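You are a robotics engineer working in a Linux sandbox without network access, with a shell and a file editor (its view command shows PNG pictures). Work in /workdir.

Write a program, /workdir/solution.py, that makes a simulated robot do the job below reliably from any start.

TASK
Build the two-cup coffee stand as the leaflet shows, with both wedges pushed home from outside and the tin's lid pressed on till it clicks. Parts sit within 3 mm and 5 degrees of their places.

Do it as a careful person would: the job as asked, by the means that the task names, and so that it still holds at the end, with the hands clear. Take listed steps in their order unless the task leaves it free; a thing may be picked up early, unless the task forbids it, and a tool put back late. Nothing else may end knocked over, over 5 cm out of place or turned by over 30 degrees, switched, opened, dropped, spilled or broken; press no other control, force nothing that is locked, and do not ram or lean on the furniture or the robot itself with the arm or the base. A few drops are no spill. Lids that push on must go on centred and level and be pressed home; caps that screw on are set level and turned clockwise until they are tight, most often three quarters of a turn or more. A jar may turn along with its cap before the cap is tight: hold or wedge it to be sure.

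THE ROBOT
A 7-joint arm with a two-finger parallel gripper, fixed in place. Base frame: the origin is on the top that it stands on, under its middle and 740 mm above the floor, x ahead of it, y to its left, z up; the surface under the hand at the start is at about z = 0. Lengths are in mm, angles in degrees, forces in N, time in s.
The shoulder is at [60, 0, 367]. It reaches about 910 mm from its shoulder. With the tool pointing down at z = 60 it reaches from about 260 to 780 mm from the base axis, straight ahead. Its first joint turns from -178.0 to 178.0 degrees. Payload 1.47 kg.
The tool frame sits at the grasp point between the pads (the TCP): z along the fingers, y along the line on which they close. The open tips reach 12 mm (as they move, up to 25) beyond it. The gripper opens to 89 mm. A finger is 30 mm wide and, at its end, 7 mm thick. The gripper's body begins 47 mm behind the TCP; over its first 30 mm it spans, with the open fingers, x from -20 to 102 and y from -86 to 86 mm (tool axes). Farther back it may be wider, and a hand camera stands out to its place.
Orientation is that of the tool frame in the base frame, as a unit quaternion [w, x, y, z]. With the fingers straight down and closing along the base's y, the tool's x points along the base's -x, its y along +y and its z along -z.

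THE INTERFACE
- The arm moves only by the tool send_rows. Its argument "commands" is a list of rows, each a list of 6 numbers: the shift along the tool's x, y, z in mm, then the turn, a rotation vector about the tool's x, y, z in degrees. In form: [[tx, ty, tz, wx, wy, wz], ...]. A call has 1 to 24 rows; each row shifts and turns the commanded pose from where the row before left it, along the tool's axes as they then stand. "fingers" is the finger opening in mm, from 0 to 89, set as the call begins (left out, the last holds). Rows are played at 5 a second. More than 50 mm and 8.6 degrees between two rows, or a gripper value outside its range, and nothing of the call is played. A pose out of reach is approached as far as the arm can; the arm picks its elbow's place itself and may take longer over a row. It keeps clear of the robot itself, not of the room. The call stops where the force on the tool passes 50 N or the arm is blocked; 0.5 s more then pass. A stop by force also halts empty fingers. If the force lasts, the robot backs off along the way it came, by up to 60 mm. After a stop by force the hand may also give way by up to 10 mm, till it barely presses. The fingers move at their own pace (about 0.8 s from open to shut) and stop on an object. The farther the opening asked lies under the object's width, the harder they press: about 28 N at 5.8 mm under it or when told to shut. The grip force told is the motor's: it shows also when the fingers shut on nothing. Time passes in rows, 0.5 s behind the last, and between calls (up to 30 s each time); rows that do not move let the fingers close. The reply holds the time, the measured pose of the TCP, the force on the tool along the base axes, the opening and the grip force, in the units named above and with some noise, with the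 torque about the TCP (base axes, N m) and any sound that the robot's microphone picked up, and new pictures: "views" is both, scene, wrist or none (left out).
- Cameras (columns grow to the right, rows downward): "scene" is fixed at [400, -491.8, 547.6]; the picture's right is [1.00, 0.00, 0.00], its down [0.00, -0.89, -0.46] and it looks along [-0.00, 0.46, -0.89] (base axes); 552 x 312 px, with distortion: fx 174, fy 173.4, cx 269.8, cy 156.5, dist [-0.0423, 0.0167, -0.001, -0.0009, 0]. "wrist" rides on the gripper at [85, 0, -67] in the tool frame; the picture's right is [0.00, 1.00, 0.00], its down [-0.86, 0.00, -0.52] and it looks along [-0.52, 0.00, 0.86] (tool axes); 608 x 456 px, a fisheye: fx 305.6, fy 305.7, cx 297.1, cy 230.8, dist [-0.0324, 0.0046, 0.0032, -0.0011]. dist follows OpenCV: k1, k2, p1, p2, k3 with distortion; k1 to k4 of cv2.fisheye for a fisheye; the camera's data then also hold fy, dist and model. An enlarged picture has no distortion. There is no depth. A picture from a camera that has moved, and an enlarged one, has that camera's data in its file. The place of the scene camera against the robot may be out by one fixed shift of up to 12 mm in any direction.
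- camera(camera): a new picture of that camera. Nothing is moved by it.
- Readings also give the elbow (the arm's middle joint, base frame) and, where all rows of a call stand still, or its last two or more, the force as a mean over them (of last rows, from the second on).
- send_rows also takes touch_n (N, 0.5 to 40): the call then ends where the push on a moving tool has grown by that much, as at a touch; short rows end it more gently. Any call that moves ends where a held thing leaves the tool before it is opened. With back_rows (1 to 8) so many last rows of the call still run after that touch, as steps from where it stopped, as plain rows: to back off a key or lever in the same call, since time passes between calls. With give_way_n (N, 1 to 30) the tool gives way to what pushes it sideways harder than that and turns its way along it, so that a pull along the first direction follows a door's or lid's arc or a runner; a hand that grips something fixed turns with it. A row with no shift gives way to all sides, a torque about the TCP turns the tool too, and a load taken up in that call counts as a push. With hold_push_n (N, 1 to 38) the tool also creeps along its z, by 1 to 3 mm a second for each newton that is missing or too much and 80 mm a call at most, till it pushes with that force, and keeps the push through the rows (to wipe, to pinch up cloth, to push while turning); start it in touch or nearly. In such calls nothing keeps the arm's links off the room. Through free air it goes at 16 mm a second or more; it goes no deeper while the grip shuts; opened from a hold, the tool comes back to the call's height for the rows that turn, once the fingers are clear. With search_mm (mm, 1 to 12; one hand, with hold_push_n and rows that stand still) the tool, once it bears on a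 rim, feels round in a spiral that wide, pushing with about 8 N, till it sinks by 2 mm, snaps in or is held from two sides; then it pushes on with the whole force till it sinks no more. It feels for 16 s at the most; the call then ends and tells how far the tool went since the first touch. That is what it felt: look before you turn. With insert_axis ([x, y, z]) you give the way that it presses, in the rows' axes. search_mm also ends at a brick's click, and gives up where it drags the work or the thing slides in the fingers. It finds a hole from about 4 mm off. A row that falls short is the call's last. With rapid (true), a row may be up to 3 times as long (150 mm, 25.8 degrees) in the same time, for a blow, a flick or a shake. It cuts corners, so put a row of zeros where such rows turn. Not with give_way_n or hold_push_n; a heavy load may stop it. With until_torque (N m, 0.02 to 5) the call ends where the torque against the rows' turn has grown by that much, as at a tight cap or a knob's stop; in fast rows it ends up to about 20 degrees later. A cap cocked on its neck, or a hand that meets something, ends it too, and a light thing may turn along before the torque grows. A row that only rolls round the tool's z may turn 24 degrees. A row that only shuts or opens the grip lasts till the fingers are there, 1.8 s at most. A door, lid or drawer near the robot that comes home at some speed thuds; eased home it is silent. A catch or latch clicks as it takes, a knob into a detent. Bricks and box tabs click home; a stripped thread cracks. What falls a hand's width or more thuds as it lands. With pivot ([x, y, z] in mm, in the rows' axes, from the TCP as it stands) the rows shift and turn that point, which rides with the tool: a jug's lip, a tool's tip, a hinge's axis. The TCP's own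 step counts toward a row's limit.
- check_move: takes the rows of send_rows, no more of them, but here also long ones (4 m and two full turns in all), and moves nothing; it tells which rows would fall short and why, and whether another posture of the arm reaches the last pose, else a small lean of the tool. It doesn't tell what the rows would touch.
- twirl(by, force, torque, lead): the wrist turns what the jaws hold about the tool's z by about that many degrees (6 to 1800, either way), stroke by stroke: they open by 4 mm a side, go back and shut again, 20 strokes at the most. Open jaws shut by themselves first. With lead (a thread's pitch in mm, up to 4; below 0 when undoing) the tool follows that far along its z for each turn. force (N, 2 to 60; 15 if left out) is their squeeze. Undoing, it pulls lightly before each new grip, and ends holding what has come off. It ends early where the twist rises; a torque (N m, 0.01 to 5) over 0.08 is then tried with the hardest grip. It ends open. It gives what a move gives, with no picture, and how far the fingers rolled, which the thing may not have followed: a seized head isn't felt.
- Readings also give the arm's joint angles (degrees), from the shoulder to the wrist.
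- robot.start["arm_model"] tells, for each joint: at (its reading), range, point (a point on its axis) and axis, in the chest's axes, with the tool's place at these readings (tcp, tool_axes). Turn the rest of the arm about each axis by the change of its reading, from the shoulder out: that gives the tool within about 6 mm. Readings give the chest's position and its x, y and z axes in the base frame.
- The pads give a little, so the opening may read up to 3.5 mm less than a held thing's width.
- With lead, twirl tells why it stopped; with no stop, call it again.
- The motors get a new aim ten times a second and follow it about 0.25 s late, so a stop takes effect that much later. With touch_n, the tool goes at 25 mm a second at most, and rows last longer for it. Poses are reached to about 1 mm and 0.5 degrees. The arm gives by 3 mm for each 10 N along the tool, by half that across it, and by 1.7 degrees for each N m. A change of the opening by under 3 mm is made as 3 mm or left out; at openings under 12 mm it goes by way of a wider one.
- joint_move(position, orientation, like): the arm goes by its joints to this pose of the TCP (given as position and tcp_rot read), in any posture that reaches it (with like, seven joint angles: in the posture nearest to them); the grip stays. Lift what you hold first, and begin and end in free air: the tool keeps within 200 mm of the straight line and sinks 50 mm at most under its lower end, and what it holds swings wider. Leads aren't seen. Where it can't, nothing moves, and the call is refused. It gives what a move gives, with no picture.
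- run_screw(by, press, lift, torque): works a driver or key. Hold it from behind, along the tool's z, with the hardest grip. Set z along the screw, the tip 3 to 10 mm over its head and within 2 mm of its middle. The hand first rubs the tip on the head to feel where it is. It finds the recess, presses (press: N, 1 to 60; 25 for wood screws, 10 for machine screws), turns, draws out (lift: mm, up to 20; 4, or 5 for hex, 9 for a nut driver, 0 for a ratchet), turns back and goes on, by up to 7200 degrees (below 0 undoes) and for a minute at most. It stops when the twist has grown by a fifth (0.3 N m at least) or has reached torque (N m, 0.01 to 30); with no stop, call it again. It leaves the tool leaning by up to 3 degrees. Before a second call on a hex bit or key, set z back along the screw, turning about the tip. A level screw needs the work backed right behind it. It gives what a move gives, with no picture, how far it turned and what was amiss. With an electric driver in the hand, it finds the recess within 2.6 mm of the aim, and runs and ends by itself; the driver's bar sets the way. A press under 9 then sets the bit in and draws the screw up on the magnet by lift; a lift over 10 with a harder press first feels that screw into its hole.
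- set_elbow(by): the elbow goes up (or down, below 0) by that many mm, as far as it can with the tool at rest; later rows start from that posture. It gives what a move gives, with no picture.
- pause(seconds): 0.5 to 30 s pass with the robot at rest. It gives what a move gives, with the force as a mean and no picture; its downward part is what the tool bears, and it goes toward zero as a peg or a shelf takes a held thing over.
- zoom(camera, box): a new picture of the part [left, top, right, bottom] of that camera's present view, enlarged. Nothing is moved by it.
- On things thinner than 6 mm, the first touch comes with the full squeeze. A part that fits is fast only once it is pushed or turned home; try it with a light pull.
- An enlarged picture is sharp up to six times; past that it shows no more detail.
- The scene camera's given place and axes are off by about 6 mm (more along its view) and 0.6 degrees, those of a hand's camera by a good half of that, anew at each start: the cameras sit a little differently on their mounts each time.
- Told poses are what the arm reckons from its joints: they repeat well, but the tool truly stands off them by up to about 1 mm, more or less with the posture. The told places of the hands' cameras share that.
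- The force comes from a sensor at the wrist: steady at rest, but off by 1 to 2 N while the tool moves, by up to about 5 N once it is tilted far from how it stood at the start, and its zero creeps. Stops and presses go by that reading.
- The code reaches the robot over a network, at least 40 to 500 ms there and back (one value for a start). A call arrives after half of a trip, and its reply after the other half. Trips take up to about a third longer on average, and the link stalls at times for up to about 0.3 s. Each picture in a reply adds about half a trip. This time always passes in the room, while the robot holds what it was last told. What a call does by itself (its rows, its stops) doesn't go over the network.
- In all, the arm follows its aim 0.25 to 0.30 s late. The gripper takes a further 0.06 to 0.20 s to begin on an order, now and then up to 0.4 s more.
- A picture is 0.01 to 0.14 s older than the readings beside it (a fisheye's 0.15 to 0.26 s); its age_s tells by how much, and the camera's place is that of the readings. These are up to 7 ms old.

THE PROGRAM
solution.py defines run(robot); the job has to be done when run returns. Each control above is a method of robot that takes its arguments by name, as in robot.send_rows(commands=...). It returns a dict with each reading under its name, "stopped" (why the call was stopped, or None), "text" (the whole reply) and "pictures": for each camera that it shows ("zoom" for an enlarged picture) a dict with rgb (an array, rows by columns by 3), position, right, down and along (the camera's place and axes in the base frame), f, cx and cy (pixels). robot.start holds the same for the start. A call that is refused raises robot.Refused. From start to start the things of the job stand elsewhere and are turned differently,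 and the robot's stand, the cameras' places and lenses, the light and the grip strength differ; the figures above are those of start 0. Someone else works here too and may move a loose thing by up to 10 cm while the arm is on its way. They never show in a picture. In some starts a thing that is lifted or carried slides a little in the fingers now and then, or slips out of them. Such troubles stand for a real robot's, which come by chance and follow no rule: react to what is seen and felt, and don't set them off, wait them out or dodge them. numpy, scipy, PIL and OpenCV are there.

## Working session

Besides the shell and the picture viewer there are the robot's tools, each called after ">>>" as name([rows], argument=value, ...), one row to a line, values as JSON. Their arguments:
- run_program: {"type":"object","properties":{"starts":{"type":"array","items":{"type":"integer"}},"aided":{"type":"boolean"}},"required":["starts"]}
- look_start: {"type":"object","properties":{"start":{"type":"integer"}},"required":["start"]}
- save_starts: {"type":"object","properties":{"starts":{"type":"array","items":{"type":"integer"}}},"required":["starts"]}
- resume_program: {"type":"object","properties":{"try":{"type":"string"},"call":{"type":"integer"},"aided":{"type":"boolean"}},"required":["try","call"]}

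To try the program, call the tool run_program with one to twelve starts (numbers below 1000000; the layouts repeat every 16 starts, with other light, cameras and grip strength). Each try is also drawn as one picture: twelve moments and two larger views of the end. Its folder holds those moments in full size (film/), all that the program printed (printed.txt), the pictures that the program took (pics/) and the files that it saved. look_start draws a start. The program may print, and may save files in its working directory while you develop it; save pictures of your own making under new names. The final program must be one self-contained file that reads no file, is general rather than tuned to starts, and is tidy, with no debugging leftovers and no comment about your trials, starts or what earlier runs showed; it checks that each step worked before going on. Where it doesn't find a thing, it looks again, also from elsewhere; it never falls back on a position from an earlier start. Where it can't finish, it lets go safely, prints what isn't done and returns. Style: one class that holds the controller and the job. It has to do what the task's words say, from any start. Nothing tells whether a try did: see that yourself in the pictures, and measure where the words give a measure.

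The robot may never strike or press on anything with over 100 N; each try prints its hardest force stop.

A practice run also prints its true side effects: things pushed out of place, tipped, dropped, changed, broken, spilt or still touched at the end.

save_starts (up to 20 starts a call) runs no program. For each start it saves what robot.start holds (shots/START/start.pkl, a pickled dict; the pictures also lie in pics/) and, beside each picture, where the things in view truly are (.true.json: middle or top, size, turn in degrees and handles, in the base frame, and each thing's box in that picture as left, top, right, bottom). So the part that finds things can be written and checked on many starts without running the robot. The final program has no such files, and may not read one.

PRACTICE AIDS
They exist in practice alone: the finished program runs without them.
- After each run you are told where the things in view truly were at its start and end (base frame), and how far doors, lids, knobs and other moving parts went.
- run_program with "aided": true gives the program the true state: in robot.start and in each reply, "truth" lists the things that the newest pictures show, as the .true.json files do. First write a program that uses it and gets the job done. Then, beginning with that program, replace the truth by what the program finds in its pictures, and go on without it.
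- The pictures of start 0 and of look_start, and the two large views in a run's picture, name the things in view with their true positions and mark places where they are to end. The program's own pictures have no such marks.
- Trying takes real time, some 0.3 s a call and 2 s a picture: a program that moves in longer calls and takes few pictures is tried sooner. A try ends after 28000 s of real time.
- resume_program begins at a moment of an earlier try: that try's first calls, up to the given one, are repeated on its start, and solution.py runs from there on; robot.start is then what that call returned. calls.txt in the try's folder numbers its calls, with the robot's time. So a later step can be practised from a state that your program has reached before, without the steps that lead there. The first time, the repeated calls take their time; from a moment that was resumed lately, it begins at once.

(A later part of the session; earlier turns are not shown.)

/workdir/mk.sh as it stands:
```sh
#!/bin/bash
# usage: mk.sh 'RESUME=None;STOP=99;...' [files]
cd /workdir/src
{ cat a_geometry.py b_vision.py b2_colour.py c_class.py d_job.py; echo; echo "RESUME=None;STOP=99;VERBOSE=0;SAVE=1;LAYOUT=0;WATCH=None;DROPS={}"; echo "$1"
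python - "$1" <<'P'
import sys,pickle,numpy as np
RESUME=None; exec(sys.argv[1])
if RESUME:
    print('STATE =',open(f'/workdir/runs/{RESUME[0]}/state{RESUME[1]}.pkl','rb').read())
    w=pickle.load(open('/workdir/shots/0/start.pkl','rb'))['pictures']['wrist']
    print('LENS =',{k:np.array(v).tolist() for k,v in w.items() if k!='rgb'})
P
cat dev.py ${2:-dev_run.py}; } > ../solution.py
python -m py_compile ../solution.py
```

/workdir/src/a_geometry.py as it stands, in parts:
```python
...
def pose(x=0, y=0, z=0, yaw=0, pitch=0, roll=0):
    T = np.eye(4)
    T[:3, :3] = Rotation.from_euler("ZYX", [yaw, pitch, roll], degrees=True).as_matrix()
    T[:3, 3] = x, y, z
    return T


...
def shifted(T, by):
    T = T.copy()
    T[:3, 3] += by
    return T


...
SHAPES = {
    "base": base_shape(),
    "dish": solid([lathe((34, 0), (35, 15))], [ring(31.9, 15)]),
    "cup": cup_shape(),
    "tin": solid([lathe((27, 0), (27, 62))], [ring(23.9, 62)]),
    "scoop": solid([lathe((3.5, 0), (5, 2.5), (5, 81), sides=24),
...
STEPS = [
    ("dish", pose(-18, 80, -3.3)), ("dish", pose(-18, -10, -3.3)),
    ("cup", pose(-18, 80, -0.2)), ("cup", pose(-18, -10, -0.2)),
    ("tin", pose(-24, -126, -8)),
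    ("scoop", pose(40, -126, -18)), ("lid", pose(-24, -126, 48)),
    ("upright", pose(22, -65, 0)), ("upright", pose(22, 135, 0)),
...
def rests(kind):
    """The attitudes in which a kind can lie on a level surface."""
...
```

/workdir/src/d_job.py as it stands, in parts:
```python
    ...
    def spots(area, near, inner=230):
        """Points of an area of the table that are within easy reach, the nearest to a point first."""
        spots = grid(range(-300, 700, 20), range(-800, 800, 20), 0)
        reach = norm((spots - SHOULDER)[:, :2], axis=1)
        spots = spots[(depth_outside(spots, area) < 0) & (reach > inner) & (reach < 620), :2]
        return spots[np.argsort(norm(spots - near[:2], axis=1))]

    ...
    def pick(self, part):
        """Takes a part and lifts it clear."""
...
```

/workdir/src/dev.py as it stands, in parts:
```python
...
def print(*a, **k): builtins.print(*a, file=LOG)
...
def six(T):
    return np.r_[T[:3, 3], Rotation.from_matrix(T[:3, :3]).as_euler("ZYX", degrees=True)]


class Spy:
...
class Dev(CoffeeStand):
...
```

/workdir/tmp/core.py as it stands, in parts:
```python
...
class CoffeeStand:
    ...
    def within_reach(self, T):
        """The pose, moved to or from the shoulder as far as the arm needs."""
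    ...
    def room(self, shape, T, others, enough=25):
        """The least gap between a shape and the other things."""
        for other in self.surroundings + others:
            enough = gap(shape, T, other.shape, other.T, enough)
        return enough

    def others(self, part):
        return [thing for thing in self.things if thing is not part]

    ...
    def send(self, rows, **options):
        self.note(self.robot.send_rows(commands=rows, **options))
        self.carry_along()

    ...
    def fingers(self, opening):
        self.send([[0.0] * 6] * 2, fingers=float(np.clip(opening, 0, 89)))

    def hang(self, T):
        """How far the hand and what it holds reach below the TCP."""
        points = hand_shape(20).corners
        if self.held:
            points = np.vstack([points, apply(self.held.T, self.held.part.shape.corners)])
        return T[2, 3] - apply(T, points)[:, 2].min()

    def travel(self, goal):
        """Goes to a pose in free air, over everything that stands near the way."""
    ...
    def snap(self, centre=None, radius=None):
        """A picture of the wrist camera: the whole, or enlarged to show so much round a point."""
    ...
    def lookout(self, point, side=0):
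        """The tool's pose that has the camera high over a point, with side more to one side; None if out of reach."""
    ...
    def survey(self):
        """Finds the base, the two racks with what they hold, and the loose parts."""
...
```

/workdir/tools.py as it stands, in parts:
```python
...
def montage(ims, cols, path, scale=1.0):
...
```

View /workdir/tmp/a.png

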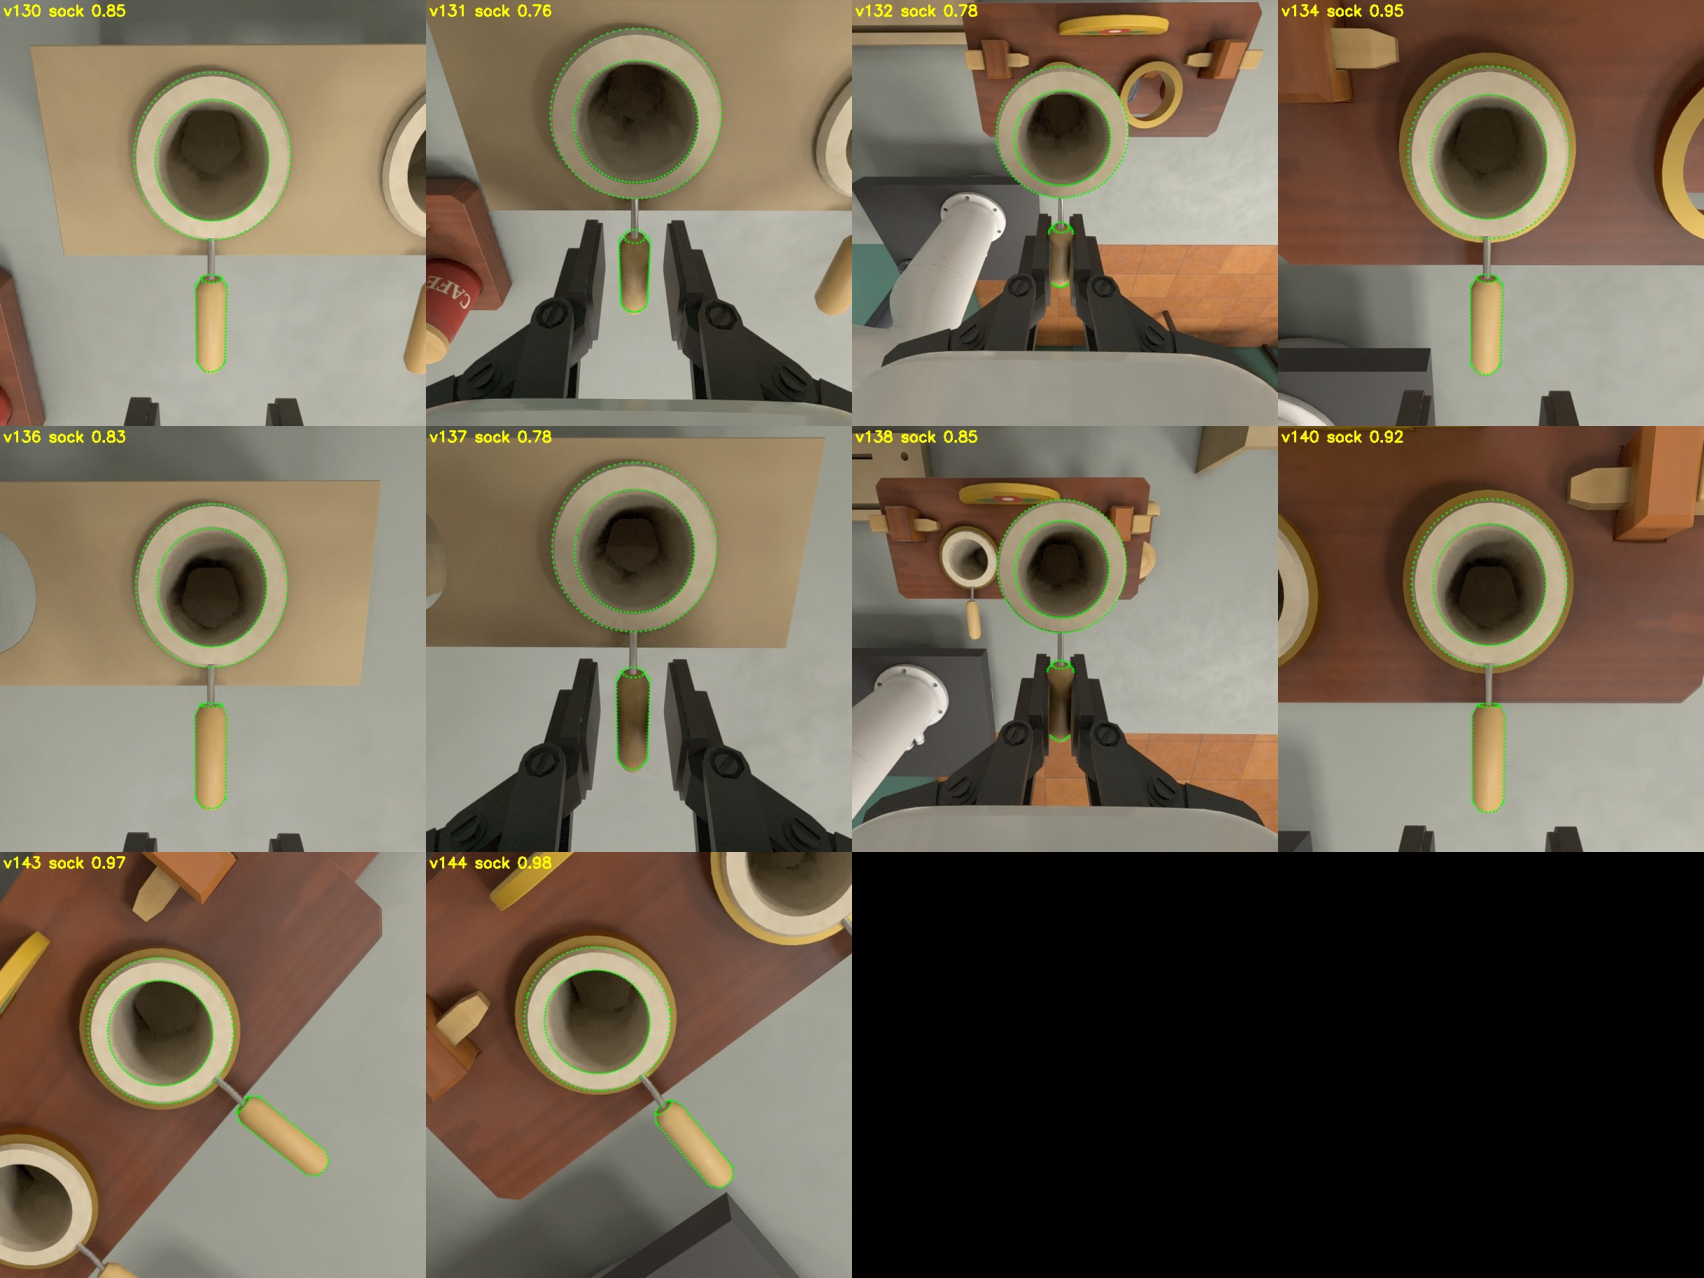

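```bash
cd /workdir; cat > src/dev_x2.py <<'E'


def run(robot):
    spy = Spy(robot)
    d = Dev(spy)
    d.survey()
    rng = np.random.default_rng(int(d.fisheye["f"] * 1000))
    for part in [t for t in d.things if t.kind in ("sock", "scoop", "crest")][::-1]:
        try:
            part.place = [p for k, p in STEPS if k == part.kind][0]
            d.pick(part)
            best = max(d.spots(d.table, np.array([250, -450.]), 300)[::3], key=lambda s: d.room(SHAPES["dish"], pose(*s), d.others(part), 90))
            goal = shifted(d.aim, np.r_[best, 0] - part.T[:3, 3] * [1, 1, 0])
            goal[2, 3] = rng.uniform(60, 200) + d.hang(goal) + 90 * (part.kind == "sock")
            d.travel(d.within_reach(goal))
            print("DROP", part.kind, six(part.T)); near = part.T[:3, 3] * [1, 1, 0]
            d.held = None
            d.fingers(d.width + 12); d.send([[0.0] * 6] * 8); d.fingers(89)
            d.travel(d.lookout(near)); d.snap()
            t = min((t for t in spy.truth if part.kind in t["name"]), key=lambda t: norm(t["centre"] - near))
            print(t)
            c = np.array(t["centre"], float)
            for side in (0, 70, -70, 140):
                g = d.lookout(c, side)
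                if g is not None:
                    d.travel(g); print(" view", d.snap(c, 80).number)
            part.T = pose(*c[:2], 0) @ rests(part.kind)[0]
        except RuntimeError as e:
            print("ERR", e); d.held = None
E
./mk.sh 'STOP=1' dev_x2.py
```

```text
(no output)
```

>>> run_program(starts=[0,1,2], aided=true)

```text
start 0: the program ran to its end; ended at 353 s after 219 calls; force stops 0; side effects: none; picture: runs/038_start0/film.png
truly, at the start (base frame, mm): drip dish middle [319.0, -499.0, 8.0], turned -92.0 degrees; enamel cup middle [89.0, -437.0, 29.0], turned -98.0 degrees; stand upright middle [440.0, 195.0, 116.0], turned -90.0 degrees; locking wedge middle [166.0, -117.0, 12.0], turned -71.0 degrees; brass collar middle [174.0, -677.0, 11.0], turned -53.0 degrees; flannel coffee sock middle [433.0, -542.0, 72.0], turned -90.0 degrees; drip dish middle [320.0, -595.0, 8.0], turned -90.0 degrees; enamel cup middle [221.0, -531.0, 29.0], turned -107.0 degrees; stand upright middle [440.0, 130.0, 116.0], turned -90.0 degrees; locking wedge middle [204.0, -253.0, 12.0], turned 97.0 degrees; brass collar middle [359.0, -718.0, 11.0], turned -63.0 degrees; flannel coffee sock middle [433.0, -628.0, 72.0], turned -90.0 degrees; name rail middle [375.0, 95.0, 36.0], turned -90.0 degrees; stand top board middle [226.0, 75.0, 7.0], turned -103.0 degrees; painted crest middle [445.0, 55.0, 42.0], turned -90.0 degrees; wooden coffee scoop middle [448.0, -17.0, 62.0], turned -90.0 degrees
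truly, at the end (base frame, mm): drip dish middle [319.0, -499.0, 8.0], turned -92.0 degrees; enamel cup middle [89.0, -437.0, 29.0], turned -98.0 degrees; stand upright middle [440.0, 195.0, 116.0], turned -90.0 degrees; locking wedge middle [166.0, -117.0, 12.0], turned -71.0 degrees; brass collar middle [174.0, -677.0, 11.0], turned -53.0 degrees; flannel coffee sock middle [506.0, -317.0, 11.0], turned 140.0 degrees; drip dish middle [320.0, -595.0, 8.0], turned -90.0 degrees; enamel cup middle [221.0, -531.0, 29.0], turned -107.0 degrees; stand upright middle [440.0, 130.0, 116.0], turned -90.0 degrees; locking wedge middle [204.0, -253.0, 12.0], turned 97.0 degrees; brass collar middle [359.0, -718.0, 11.0], turned -63.0 degrees; flannel coffee sock middle [126.0, -481.0, 11.0], turned 140.0 degrees; name rail middle [375.0, 95.0, 36.0], turned -90.0 degrees; stand top board middle [226.0, 75.0, 7.0], turned -103.0 degrees; painted crest middle [50.0, -340.0, 3.0], turned -90.0 degrees; wooden coffee scoop middle [509.0, -402.0, 6.0], turned -93.0 degrees

start 1: the program ran to its end; ended at 382 s after 224 calls; force stops 0; side effects: none; picture: runs/038_start1/film.png
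truly, at the start (base frame, mm): drip dish middle [321.0, -502.0, 8.0], turned -84.0 degrees; enamel cup middle [95.0, -457.0, 29.0], turned -95.0 degrees; stand upright middle [440.0, 195.0, 116.0], turned -90.0 degrees; locking wedge middle [150.0, -154.0, 12.0], turned -82.0 degrees; brass collar middle [113.0, -679.0, 11.0], turned -62.0 degrees; flannel coffee sock middle [433.0, -542.0, 72.0], turned -90.0 degrees; drip dish middle [324.0, -641.0, 8.0], turned -82.0 degrees; enamel cup middle [222.0, -508.0, 29.0], turned -97.0 degrees; stand upright middle [440.0, 130.0, 116.0], turned -90.0 degrees; locking wedge middle [196.0, -317.0, 12.0], turned 74.0 degrees; brass collar middle [225.0, -610.0, 11.0], turned -79.0 degrees; flannel coffee sock middle [433.0, -628.0, 72.0], turned -90.0 degrees; name rail middle [375.0, 95.0, 36.0], turned -90.0 degrees; stand top board middle [200.0, 83.0, 7.0], turned -81.0 degrees; painted crest middle [445.0, 55.0, 42.0], turned -90.0 degrees; wooden coffee scoop middle [448.0, -17.0, 62.0], turned -90.0 degrees
truly, at the end (base frame, mm): drip dish middle [321.0, -502.0, 8.0], turned -84.0 degrees; enamel cup middle [95.0, -457.0, 29.0], turned -95.0 degrees; locking wedge middle [150.0, -154.0, 12.0], turned -82.0 degrees; brass collar middle [113.0, -679.0, 11.0], turned -62.0 degrees; flannel coffee sock middle [393.0, -322.0, 19.0], turned -97.0 degrees; drip dish middle [324.0, -641.0, 8.0], turned -82.0 degrees; enamel cup middle [222.0, -508.0, 29.0], turned -97.0 degrees; locking wedge middle [196.0, -317.0, 12.0], turned 74.0 degrees; brass collar middle [226.0, -611.0, 11.0], turned -79.0 degrees; flannel coffee sock middle [161.0, -542.0, 42.0], turned -99.0 degrees; name rail middle [375.0, 95.0, 36.0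], turned -90.0 degrees; stand top board middle [200.0, 83.0, 7.0], turned -81.0 degrees; painted crest middle [483.0, 0.0, 30.0], turned 90.0 degrees; wooden coffee scoop middle [423.0, -358.0, 49.0], turned -118.0 degrees; small coffee tin middle [131.0, -378.0, 31.0], turned -93.0 degrees; coffee tin lid middle [133.0, -246.0, 14.0], turned -89.0 degrees

start 2: the program ran to its end; ended at 370 s after 222 calls; force stops 0; side effects: none; picture: runs/038_start2/film.png
truly, at the start (base frame, mm): drip dish middle [293.0, -504.0, 8.0], turned -81.0 degrees; enamel cup middle [82.0, -439.0, 29.0], turned -86.0 degrees; stand upright middle [440.0, 195.0, 116.0], turned -90.0 degrees; locking wedge middle [88.0, -182.0, 12.0], turned -57.0 degrees; brass collar middle [157.0, -723.0, 11.0], turned -81.0 degrees; flannel coffee sock middle [433.0, -542.0, 72.0], turned -90.0 degrees; drip dish middle [300.0, -629.0, 8.0], turned -81.0 degrees; enamel cup middle [141.0, -593.0, 29.0], turned -113.0 degrees; stand upright middle [440.0, 130.0, 116.0], turned -90.0 degrees; locking wedge middle [200.0, -306.0, 12.0], turned 86.0 degrees; brass collar middle [270.0, -722.0, 11.0], turned -87.0 degrees; flannel coffee sock middle [433.0, -628.0, 72.0], turned -90.0 degrees; name rail middle [375.0, 95.0, 36.0], turned -90.0 degrees; stand top board middle [206.0, 70.0, 7.0], turned -92.0 degrees; painted crest middle [445.0, 55.0, 42.0], turned -90.0 degrees; wooden coffee scoop middle [448.0, -17.0, 62.0], turned -90.0 degrees
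truly, at the end (base frame, mm): drip dish middle [293.0, -504.0, 8.0], turned -81.0 degrees; enamel cup middle [82.0, -439.0, 29.0], turned -86.0 degrees; stand upright middle [440.0, 195.0, 116.0], turned -90.0 degrees; locking wedge middle [88.0, -182.0, 12.0], turned -57.0 degrees; brass collar middle [157.0, -723.0, 11.0], turned -81.0 degrees; flannel coffee sock middle [501.0, -420.0, 11.0], turned 40.0 degrees; drip dish middle [300.0, -629.0, 8.0], turned -81.0 degrees; enamel cup middle [141.0, -593.0, 29.0], turned -113.0 degrees; stand upright middle [440.0, 130.0, 116.0], turned -90.0 degrees; locking wedge middle [200.0, -306.0, 12.0], turned 86.0 degrees; brass collar middle [270.0, -722.0, 11.0], turned -87.0 degrees; flannel coffee sock middle [491.0, -364.0, 29.0], turned -81.0 degrees; name rail middle [375.0, 95.0, 36.0], turned -90.0 degrees; stand top board middle [206.0, 70.0, 7.0], turned -92.0 degrees; painted crest middle [43.0, -340.0, 3.0], turned -90.0 degrees; wooden coffee scoop middle [403.0, -291.0, 28.0], turned -90.0 degrees
```

```bash
cd /workdir; for s in 0 1 2; do echo "-- $s"; grep -E "DROP|^\{|view|ERR" runs/038_start$s/log.txt | cut -c1-190 | tr '\n' ' '; echo; done
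cat > tmp/vs.py <<'E'
import sys,pickle,cv2,tools
ims=[]
for a in sys.argv[1].split(','):
    r,s,n=a.split(':')
    for k in n.split('+'):
        d=tools.pk(f'runs/{int(r):03d}_start{s}/v{int(k):03d}.pkl'); im=tools.gam(cv2.imdecode(d['rgb'],1)[...,::-1]).copy()
        cv2.putText(im,f'{s}:{k}',(5,22),0,0.7,(255,255,0),2); ims.append(im)
tools.montage(ims,int(sys.argv[2]),'tmp/a.png',float(sys.argv[3]))
E
```

```text
-- 0
DROP sock [ 480.45 -379.73  166.5    -0.03   -0.     -0.  ] {'name': 'flannel coffee sock', 'centre': [506.0, -317.0, 11.0], 'size': [54.0, 107.0, 106.0], 'yaw': 140.0, 'tilt': 80, 'foot_top_z': [-38.0, 61.0]}  view 33  view 34  view 35  view 36 DROP sock [ 120.36 -540.21  300.7     0.01   -0.     -0.11] {'name': 'flannel coffee sock', 'centre': [126.0, -481.0, 11.0], 'size': [54.0, 107.0, 106.0], 'yaw': 140.0, 'tilt': 80, 'foot_top_z': [-38.0, 61.0]}  view 40  view 41  view 42  view 43 DROP crest [  80.16 -339.05  159.34    0.23    0.05   -0.17] {'name': 'painted crest', 'centre': [50.0, -340.0, 3.0], 'size': [90.0, 6.0, 60.0], 'yaw': -90.0, 'tilt': 90, 'foot_top_z': [0.0, 6.0]}  view 51  view 52  view 53  view 54 DROP scoop [ 439.76 -399.08  182.7    -1.56   -0.08    0.24] {'name': 'wooden coffee scoop', 'centre': [509.0, -402.0, 6.0], 'size': [34.0, 17.0, 115.0], 'yaw': -93.0, 'tilt': 86, 'foot_top_z': [-6.0, 19.0]}  view 58  view 59  view 60  view 61 
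-- 1
DROP sock [ 479.86 -320.46  165.98    0.03    0.11    0.  ] {'name': 'flannel coffee sock', 'centre': [393.0, -322.0, 19.0], 'size': [54.0, 107.0, 106.0], 'yaw': -97.0, 'tilt': 51, 'foot_top_z': [-61.0, 99.0]}  view 33  view 34  view 35  view 36 DROP sock [ 141.39 -560.69  299.8     0.01   -0.      0.  ] {'name': 'flannel coffee sock', 'centre': [161.0, -542.0, 42.0], 'size': [54.0, 107.0, 106.0], 'yaw': -99.0, 'tilt': 80, 'foot_top_z': [-26.0, 110.0]}  view 40  view 41  view 42  view 43 DROP crest [ 480.74 -378.44  158.9     0.28   -0.07    0.43] {'name': 'painted crest', 'centre': [483.0, 0.0, 30.0], 'size': [90.0, 6.0, 60.0], 'yaw': 90.0, 'tilt': 172, 'foot_top_z': [-6.0, 66.0]}  view 51  view 52  view 53  view 54 DROP scoop [ 479.6  -379.64  183.2    -2.14   -0.     -0.  ] {'name': 'wooden coffee scoop', 'centre': [423.0, -358.0, 49.0], 'size': [34.0, 17.0, 115.0], 'yaw': -118.0, 'tilt': 39, 'foot_top_z': [-4.0, 101.0]}  view 58  view 59  view 60  view 61 
-- 2
DROP sock [ 480.09 -359.59  167.     -0.09    0.      0.  ] {'name': 'flannel coffee sock', 'centre': [501.0, -420.0, 11.0], 'size': [54.0, 107.0, 106.0], 'yaw': 41.0, 'tilt': 80, 'foot_top_z': [-38.0, 61.0]}  view 33  view 34  view 35  view 36 DROP sock [ 481.22 -319.39  300.14   -0.34   -0.13   -0.09] {'name': 'flannel coffee sock', 'centre': [491.0, -364.0, 29.0], 'size': [54.0, 107.0, 106.0], 'yaw': -81.0, 'tilt': 80, 'foot_top_z': [-26.0, 85.0]}  view 40  view 41  view 42  view 43 DROP crest [  80.66 -339.61  159.29    0.18    0.05    0.12] {'name': 'painted crest', 'centre': [43.0, -340.0, 3.0], 'size': [90.0, 6.0, 60.0], 'yaw': -90.0, 'tilt': 90, 'foot_top_z': [0.0, 6.0]}  view 51  view 52  view 53  view 54 DROP scoop [ 460.1  -300.78  182.5     0.38    0.     -0.  ] {'name': 'wooden coffee scoop',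 'centre': [403.0, -291.0, 28.0], 'size': [34.0, 17.0, 115.0], 'yaw': -90.0, 'tilt': 68, 'foot_top_z': [-7.0, 62.0]}  view 58  view 59  view 60  view 61 
```

```bash
cd /workdir; python tmp/vs.py 38:0:33+34+35+36+40+41+51+52,38:1:33+34+40+41+51+58,38:2:40+58 4 0.75
```

```text
(no output)
```

View /workdir/tmp/a.png

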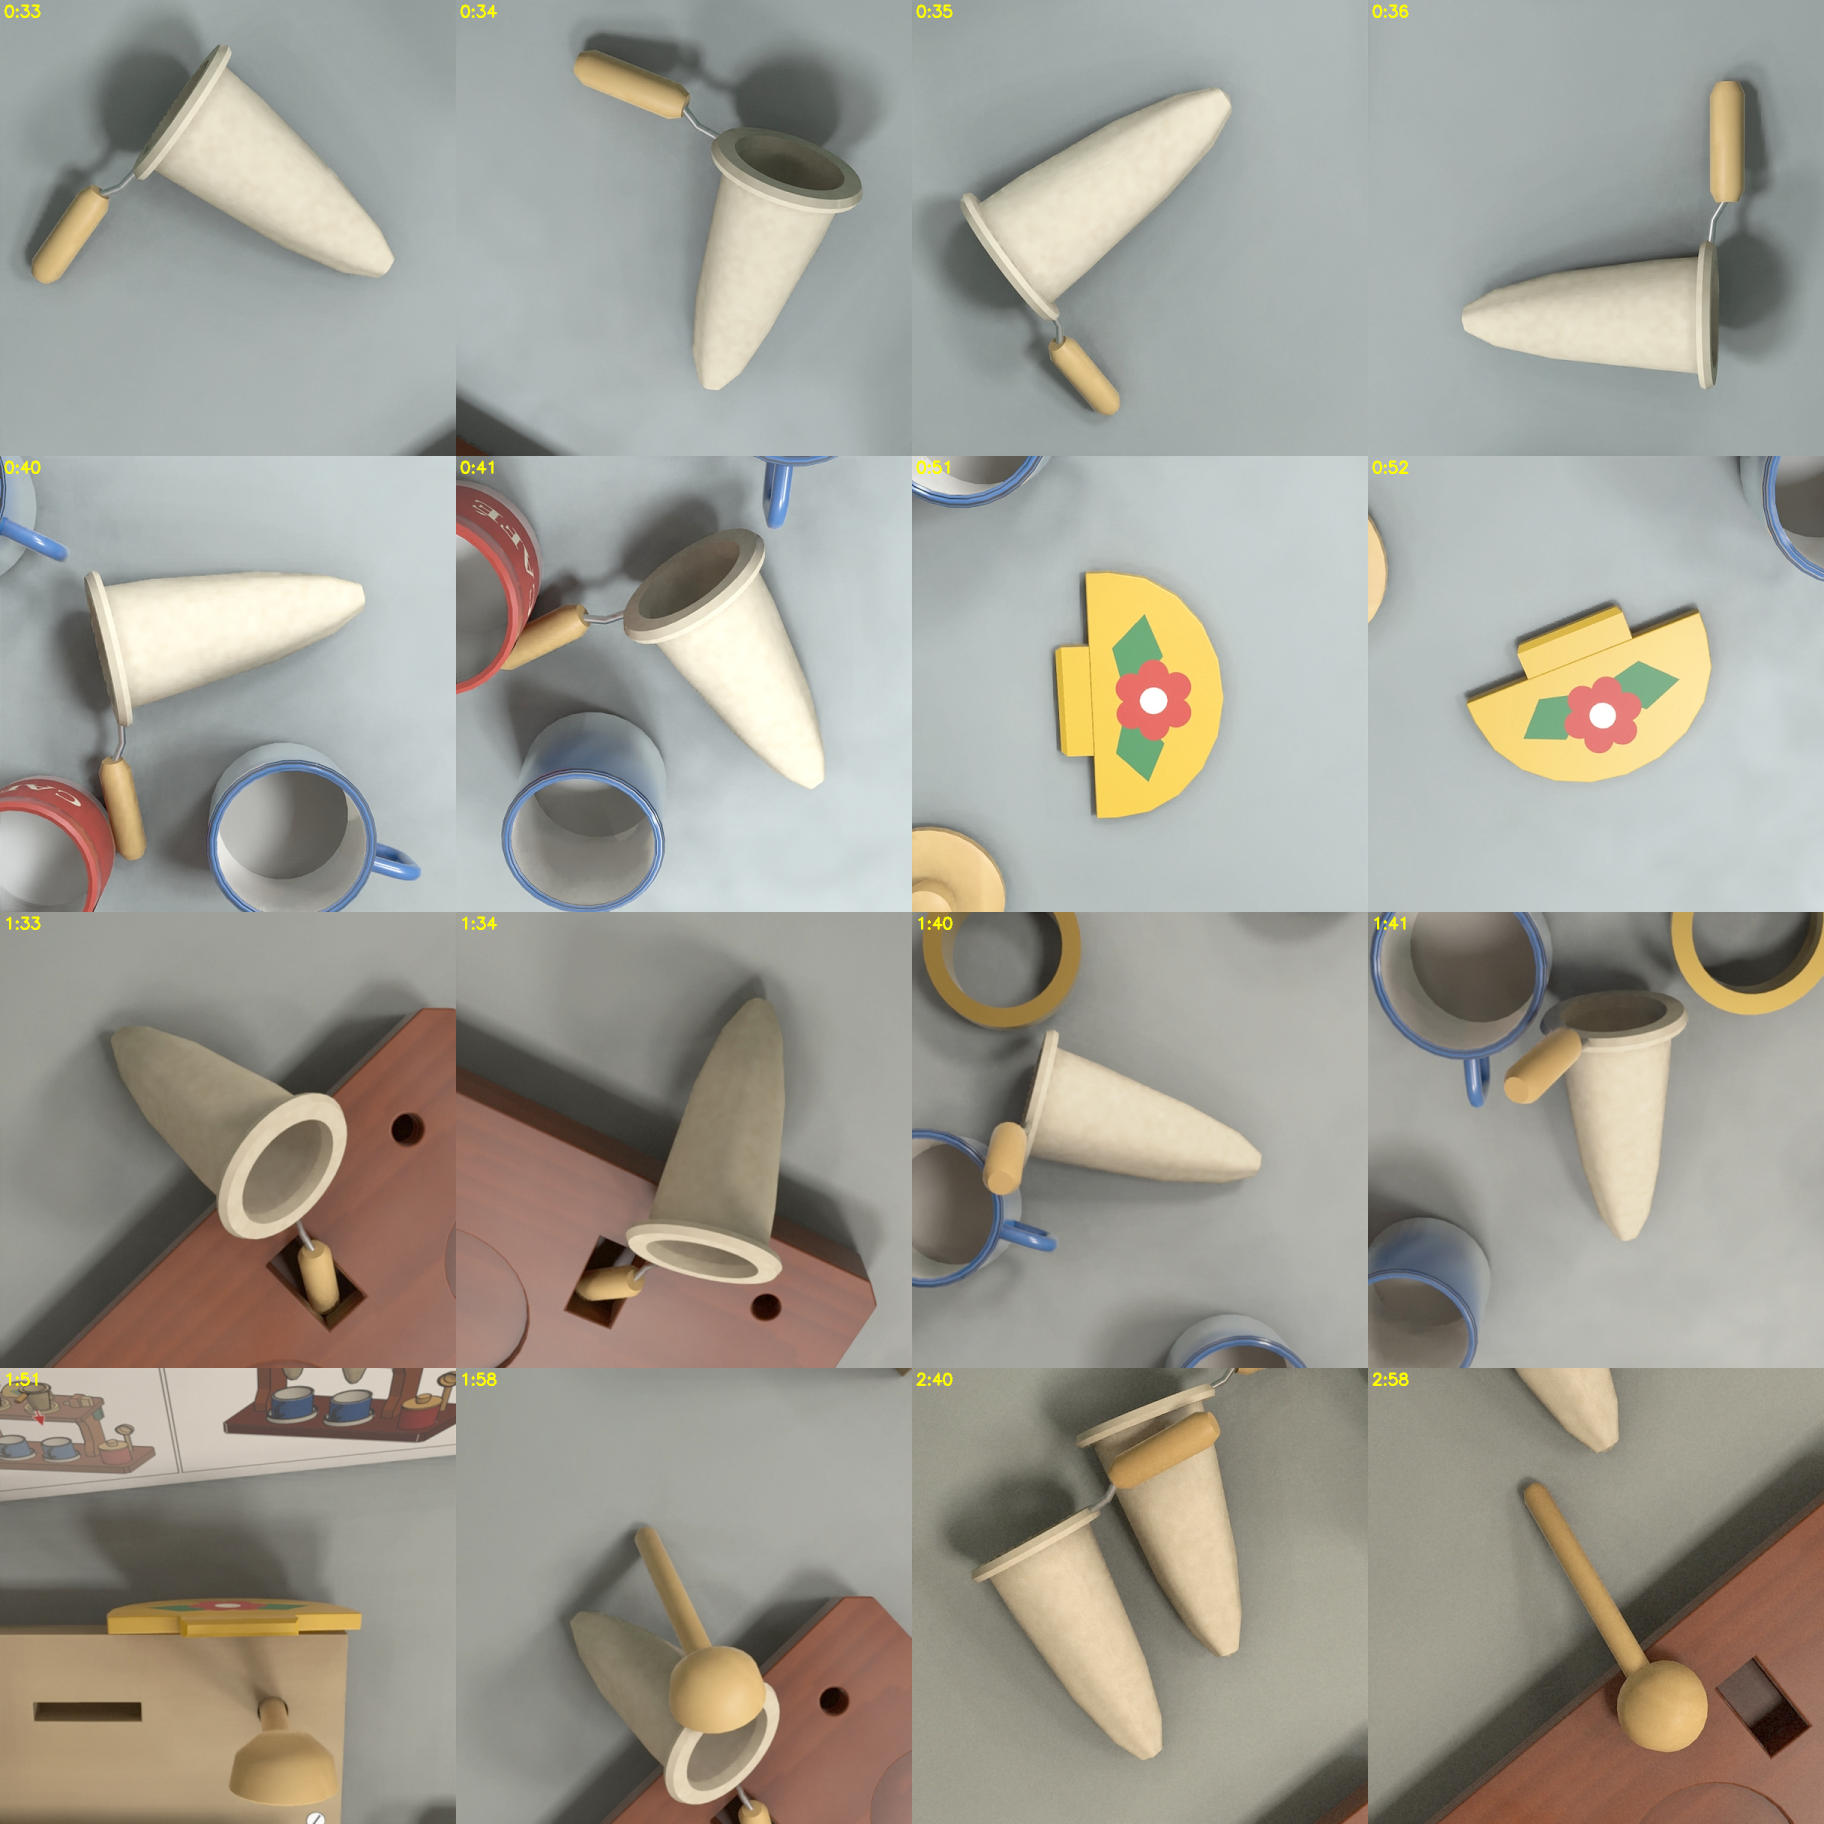

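```bash
cd /workdir; for f in runs/0[2-3]*/log.txt; do grep -H -A14 -E "TROUBLE.*slipped" $f | grep -E "TROUBLE|FOUND|make_out" | sed 's/runs\///; s/\/log.txt.//; s/|.*position/ pos/' | cut -c1-175 | head -8; done | head -70
```

```text
029_start10TROUBLE 607 846.4 the crest slipped out of the fingers  pos: [349.7, -224.6, 276.4] tcp_rot: [-0.131, 0.696, -0.695, -0.125] force: [0.4, -0.2, 0.7] moment: [0.01, 
029_start10FOUND [ 355.08 -214.82  224.25   -0.73   -0.37    0.19]
029_start10TROUBLE 626 870.1 a move ended early: stopped in row 1: the force on the tool changed by as much as was asked; the commanded pose now lies on the row's line, as far
029_start10TROUBLE 632 877.9 a move ended early: stopped in row 2: the force on the tool changed by as much as was asked; the commanded pose now lies on the row's line, as far
029_start12TROUBLE 178 287.3 the dish slipped out of the fingers  pos: [293.4, -574.0, 98.5] tcp_rot: [0.001, -0.513, 0.858, -0.001] force: [-0.4, 0.3, 0.3] moment: [-0.04, -0
029_start12FOUND [ 296.61 -576.29    0.      0.64   -0.     -0.  ]
029_start12TROUBLE 196 316.0 the dish slipped out of the fingers  pos: [295.4, -576.6, 98.2] tcp_rot: [-0.002, -0.506, 0.863, -0.002] force: [0.0, 0.1, 0.3] moment: [-0.03, 0.
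029_start12FOUND [ 297.17 -571.5     0.      0.97    0.     -0.  ]
029_start5TROUBLE 113 182.5 the dish slipped out of the fingers  pos: [278.1, -477.5, 83.7] tcp_rot: [0.0, -0.511, 0.86, 0.0] force: [0.1, 0.1, -0.3] moment: [-0.02, 0.0, 0.02
029_start5FOUND [ 280.18 -477.31    0.      0.11    0.      0.  ]
029_start5TROUBLE 210 323.7 the cup slipped out of the fingers  pos: [181.7, -379.4, 208.4] tcp_rot: [0.0, 0.994, 0.113, -0.001] force: [-0.1, -0.4, -0.3] moment: [0.05, -0.03
029_start5FOUND [ 136.96 -482.14    0.   -159.22   -0.     -0.  ]
029_start5TROUBLE 217 334.4 the hand has no room to take the cup  pos: [0.0, 0.1, 367.0] chest ax
029_start5FOUND [ 138.06 -481.51   -0.    -17.16    0.      0.  ]
029_start5TROUBLE 225 343.6 the hand has no room to take the cup  pos: [0.0, 0.1, 367.0] chest axes:
029_start7TROUBLE 111 166.1 the dish slipped out of the fingers  pos: [321.1, -629.6, 98.9] tcp_rot: [0.0, 0.327, 0.945, -0.001] force: [0.0, -0.4, 0.0] moment: [0.06, 0.01, -
029_start7FOUND [ 316.97 -628.71    0.      8.34   -0.     -0.  ]
032_start20TROUBLE 679 1108.1 the collar slipped out of the fingers  pos: [260.7, -579.9, 271.4] tcp_rot: [-0.001, -0.514, 0.858, -0.001] force: [-0.2, -0.3, -0.4] moment: [0.
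032_start20FOUND [ 234.39 -559.17    0.      1.76   -0.     -0.  ]
032_start20TROUBLE 735 1197.0 the collar slipped out of the fingers  pos: [207.4, -586.4, 71.8] tcp_rot: [-0.112, -0.511, 0.85, -0.067] force: [0.0, -0.8, 0.2] moment: [0.08, 
032_start20FOUND [ 205.91 -587.68    0.      0.64    0.     -0.  ]
032_start22TROUBLE 725 964.8 the collar slipped out of the fingers  pos: [267.1, -553.6, 116.1] tcp_rot: [-0.102, -0.593, 0.795, -0.078] force: [-0.1, 0.6, 1.5] moment: [-0.02
032_start22FOUND [ 247.82 -561.08    0.      1.95   -0.     -0.  ]
032_start23TROUBLE 149 247.5 the wedge slipped out of the fingers  pos: [291.7, -558.8, 121.8] tcp_rot: [0.125, -0.696, 0.696, 0.124] force: [-0.6, 0.1, 0.2] moment: [-0.01, -
032_start23FOUND [ 338.77 -624.79    0.     84.06    0.      0.  ]
032_start23TROUBLE 626 979.4 the upright slipped out of the fingers  pos: [431.5, 194.6, 305.3] tcp_rot: [-0.002, 1.0, 0.002, 0.0] force: [-0.3, 0.0, 0.5] moment: [-0.03, -0.0
035_start20TROUBLE 87 147.5 the dish slipped out of the fingers  pos: [291.8, -508.9, 93.8] tcp_rot: [-0.001, -0.704, 0.71, 0.001] force: [0.3, -0.1, -0.2] moment: [0.01, 0.04
035_start20 make_out v[32, 33] dish at [ 291. -509.    8.] ways [1] -> True 0.85 [ 287.3 -507.9    0.3   -0.9    0.1    0.2]  TRUE[-0.3 -0.1  0.2] y t0/0 cpu 0
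035_start20FOUND [ 287.31 -507.85    0.32   -0.92    0.14    0.22]
035_start20TROUBLE 614 961.7 the board slipped out of the fingers  pos: [267.7, 99.6, 49.0] tcp_rot: [0.0, 0.999, 0.038, -0.001] force: [-0.1, -0.5, -0.6] moment: [0.05, -0.01
035_start20 make_out v[108, 109] board at [284. 101.   7.] ways [1] -> True 0.89 [284.7 101.   -0.2   4.4   0.1  -0.2]  TRUE[-0.7 -0.   0.2] y0 t0/0 cpu 1
035_start20FOUND [284.67 100.99  -0.18   4.41   0.05  -0.21]
035_start20TROUBLE 812 1303.1 the collar slipped out of the fingers  pos: [261.9, -580.9, 313.2] tcp_rot: [-0.002, -0.528, 0.849, 0.0] force: [0.0, -0.5, 0.0] moment: [0.08, -
035_start20 make_out v[136, 137] collar at [ 261. -581.   11.] ways [1] -> False 0.50 [ 260.7 -581.     0.     3.9   -0.     0. ]  TRUE[ 1.3 94.   0.5] y t0/0 cpu 0
035_start21TROUBLE 322 508.3 the scoop slipped out of the fingers  pos: [-0.2, -0.2, 366.9] chest axe
035_start21 make_out v[71, 72] scoop at [ 469. -262.    6.] ways [115, 115, 115, 115, 115, 115, 115] -> True 0.89 [ 432.3 -218.7    4.8   96.7  -89.4   30.9]  TRUE[-1.2  0.  -
035_start21FOUND [ 432.26 -218.68    4.84   96.68  -89.39   30.95]
035_start21 make_out v[77, 78] scoop at [ 142. -398.    6.] ways [115, 115, 115, 115, 115, 115, 115] -> True 0.89 [  86.4 -378.9    4.5  122.   -89.2   35.6]  TRUE[-1.4  0.6 -
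035_start21FOUND [  86.44 -378.85    4.51  122.04  -89.24   35.57]
035_start21TROUBLE 360 580.8 the hand has no room to take the scoop  pos: [-0.1, -0.1, 366.9] chest a
```

```bash
cd /workdir; ls runs/038_start0/film | head -20; python tmp/vs.py 38:0:3+15+16+17+47+48+49+50 4 0.7; ls runs/035_start16/f*rail.jpg
```

```text
00_0s.png
01_18s.png
02_35s.png
03_76s.png
04_96s.png
05_114s.png
06_140s.png
07_169s.png
08_203s.png
09_257s.png
10_304s.png
11_353s.png
runs/035_start16/f089rail.jpg
runs/035_start16/f090rail.jpg
runs/035_start16/f091rail.jpg
runs/035_start16/f092rail.jpg
```

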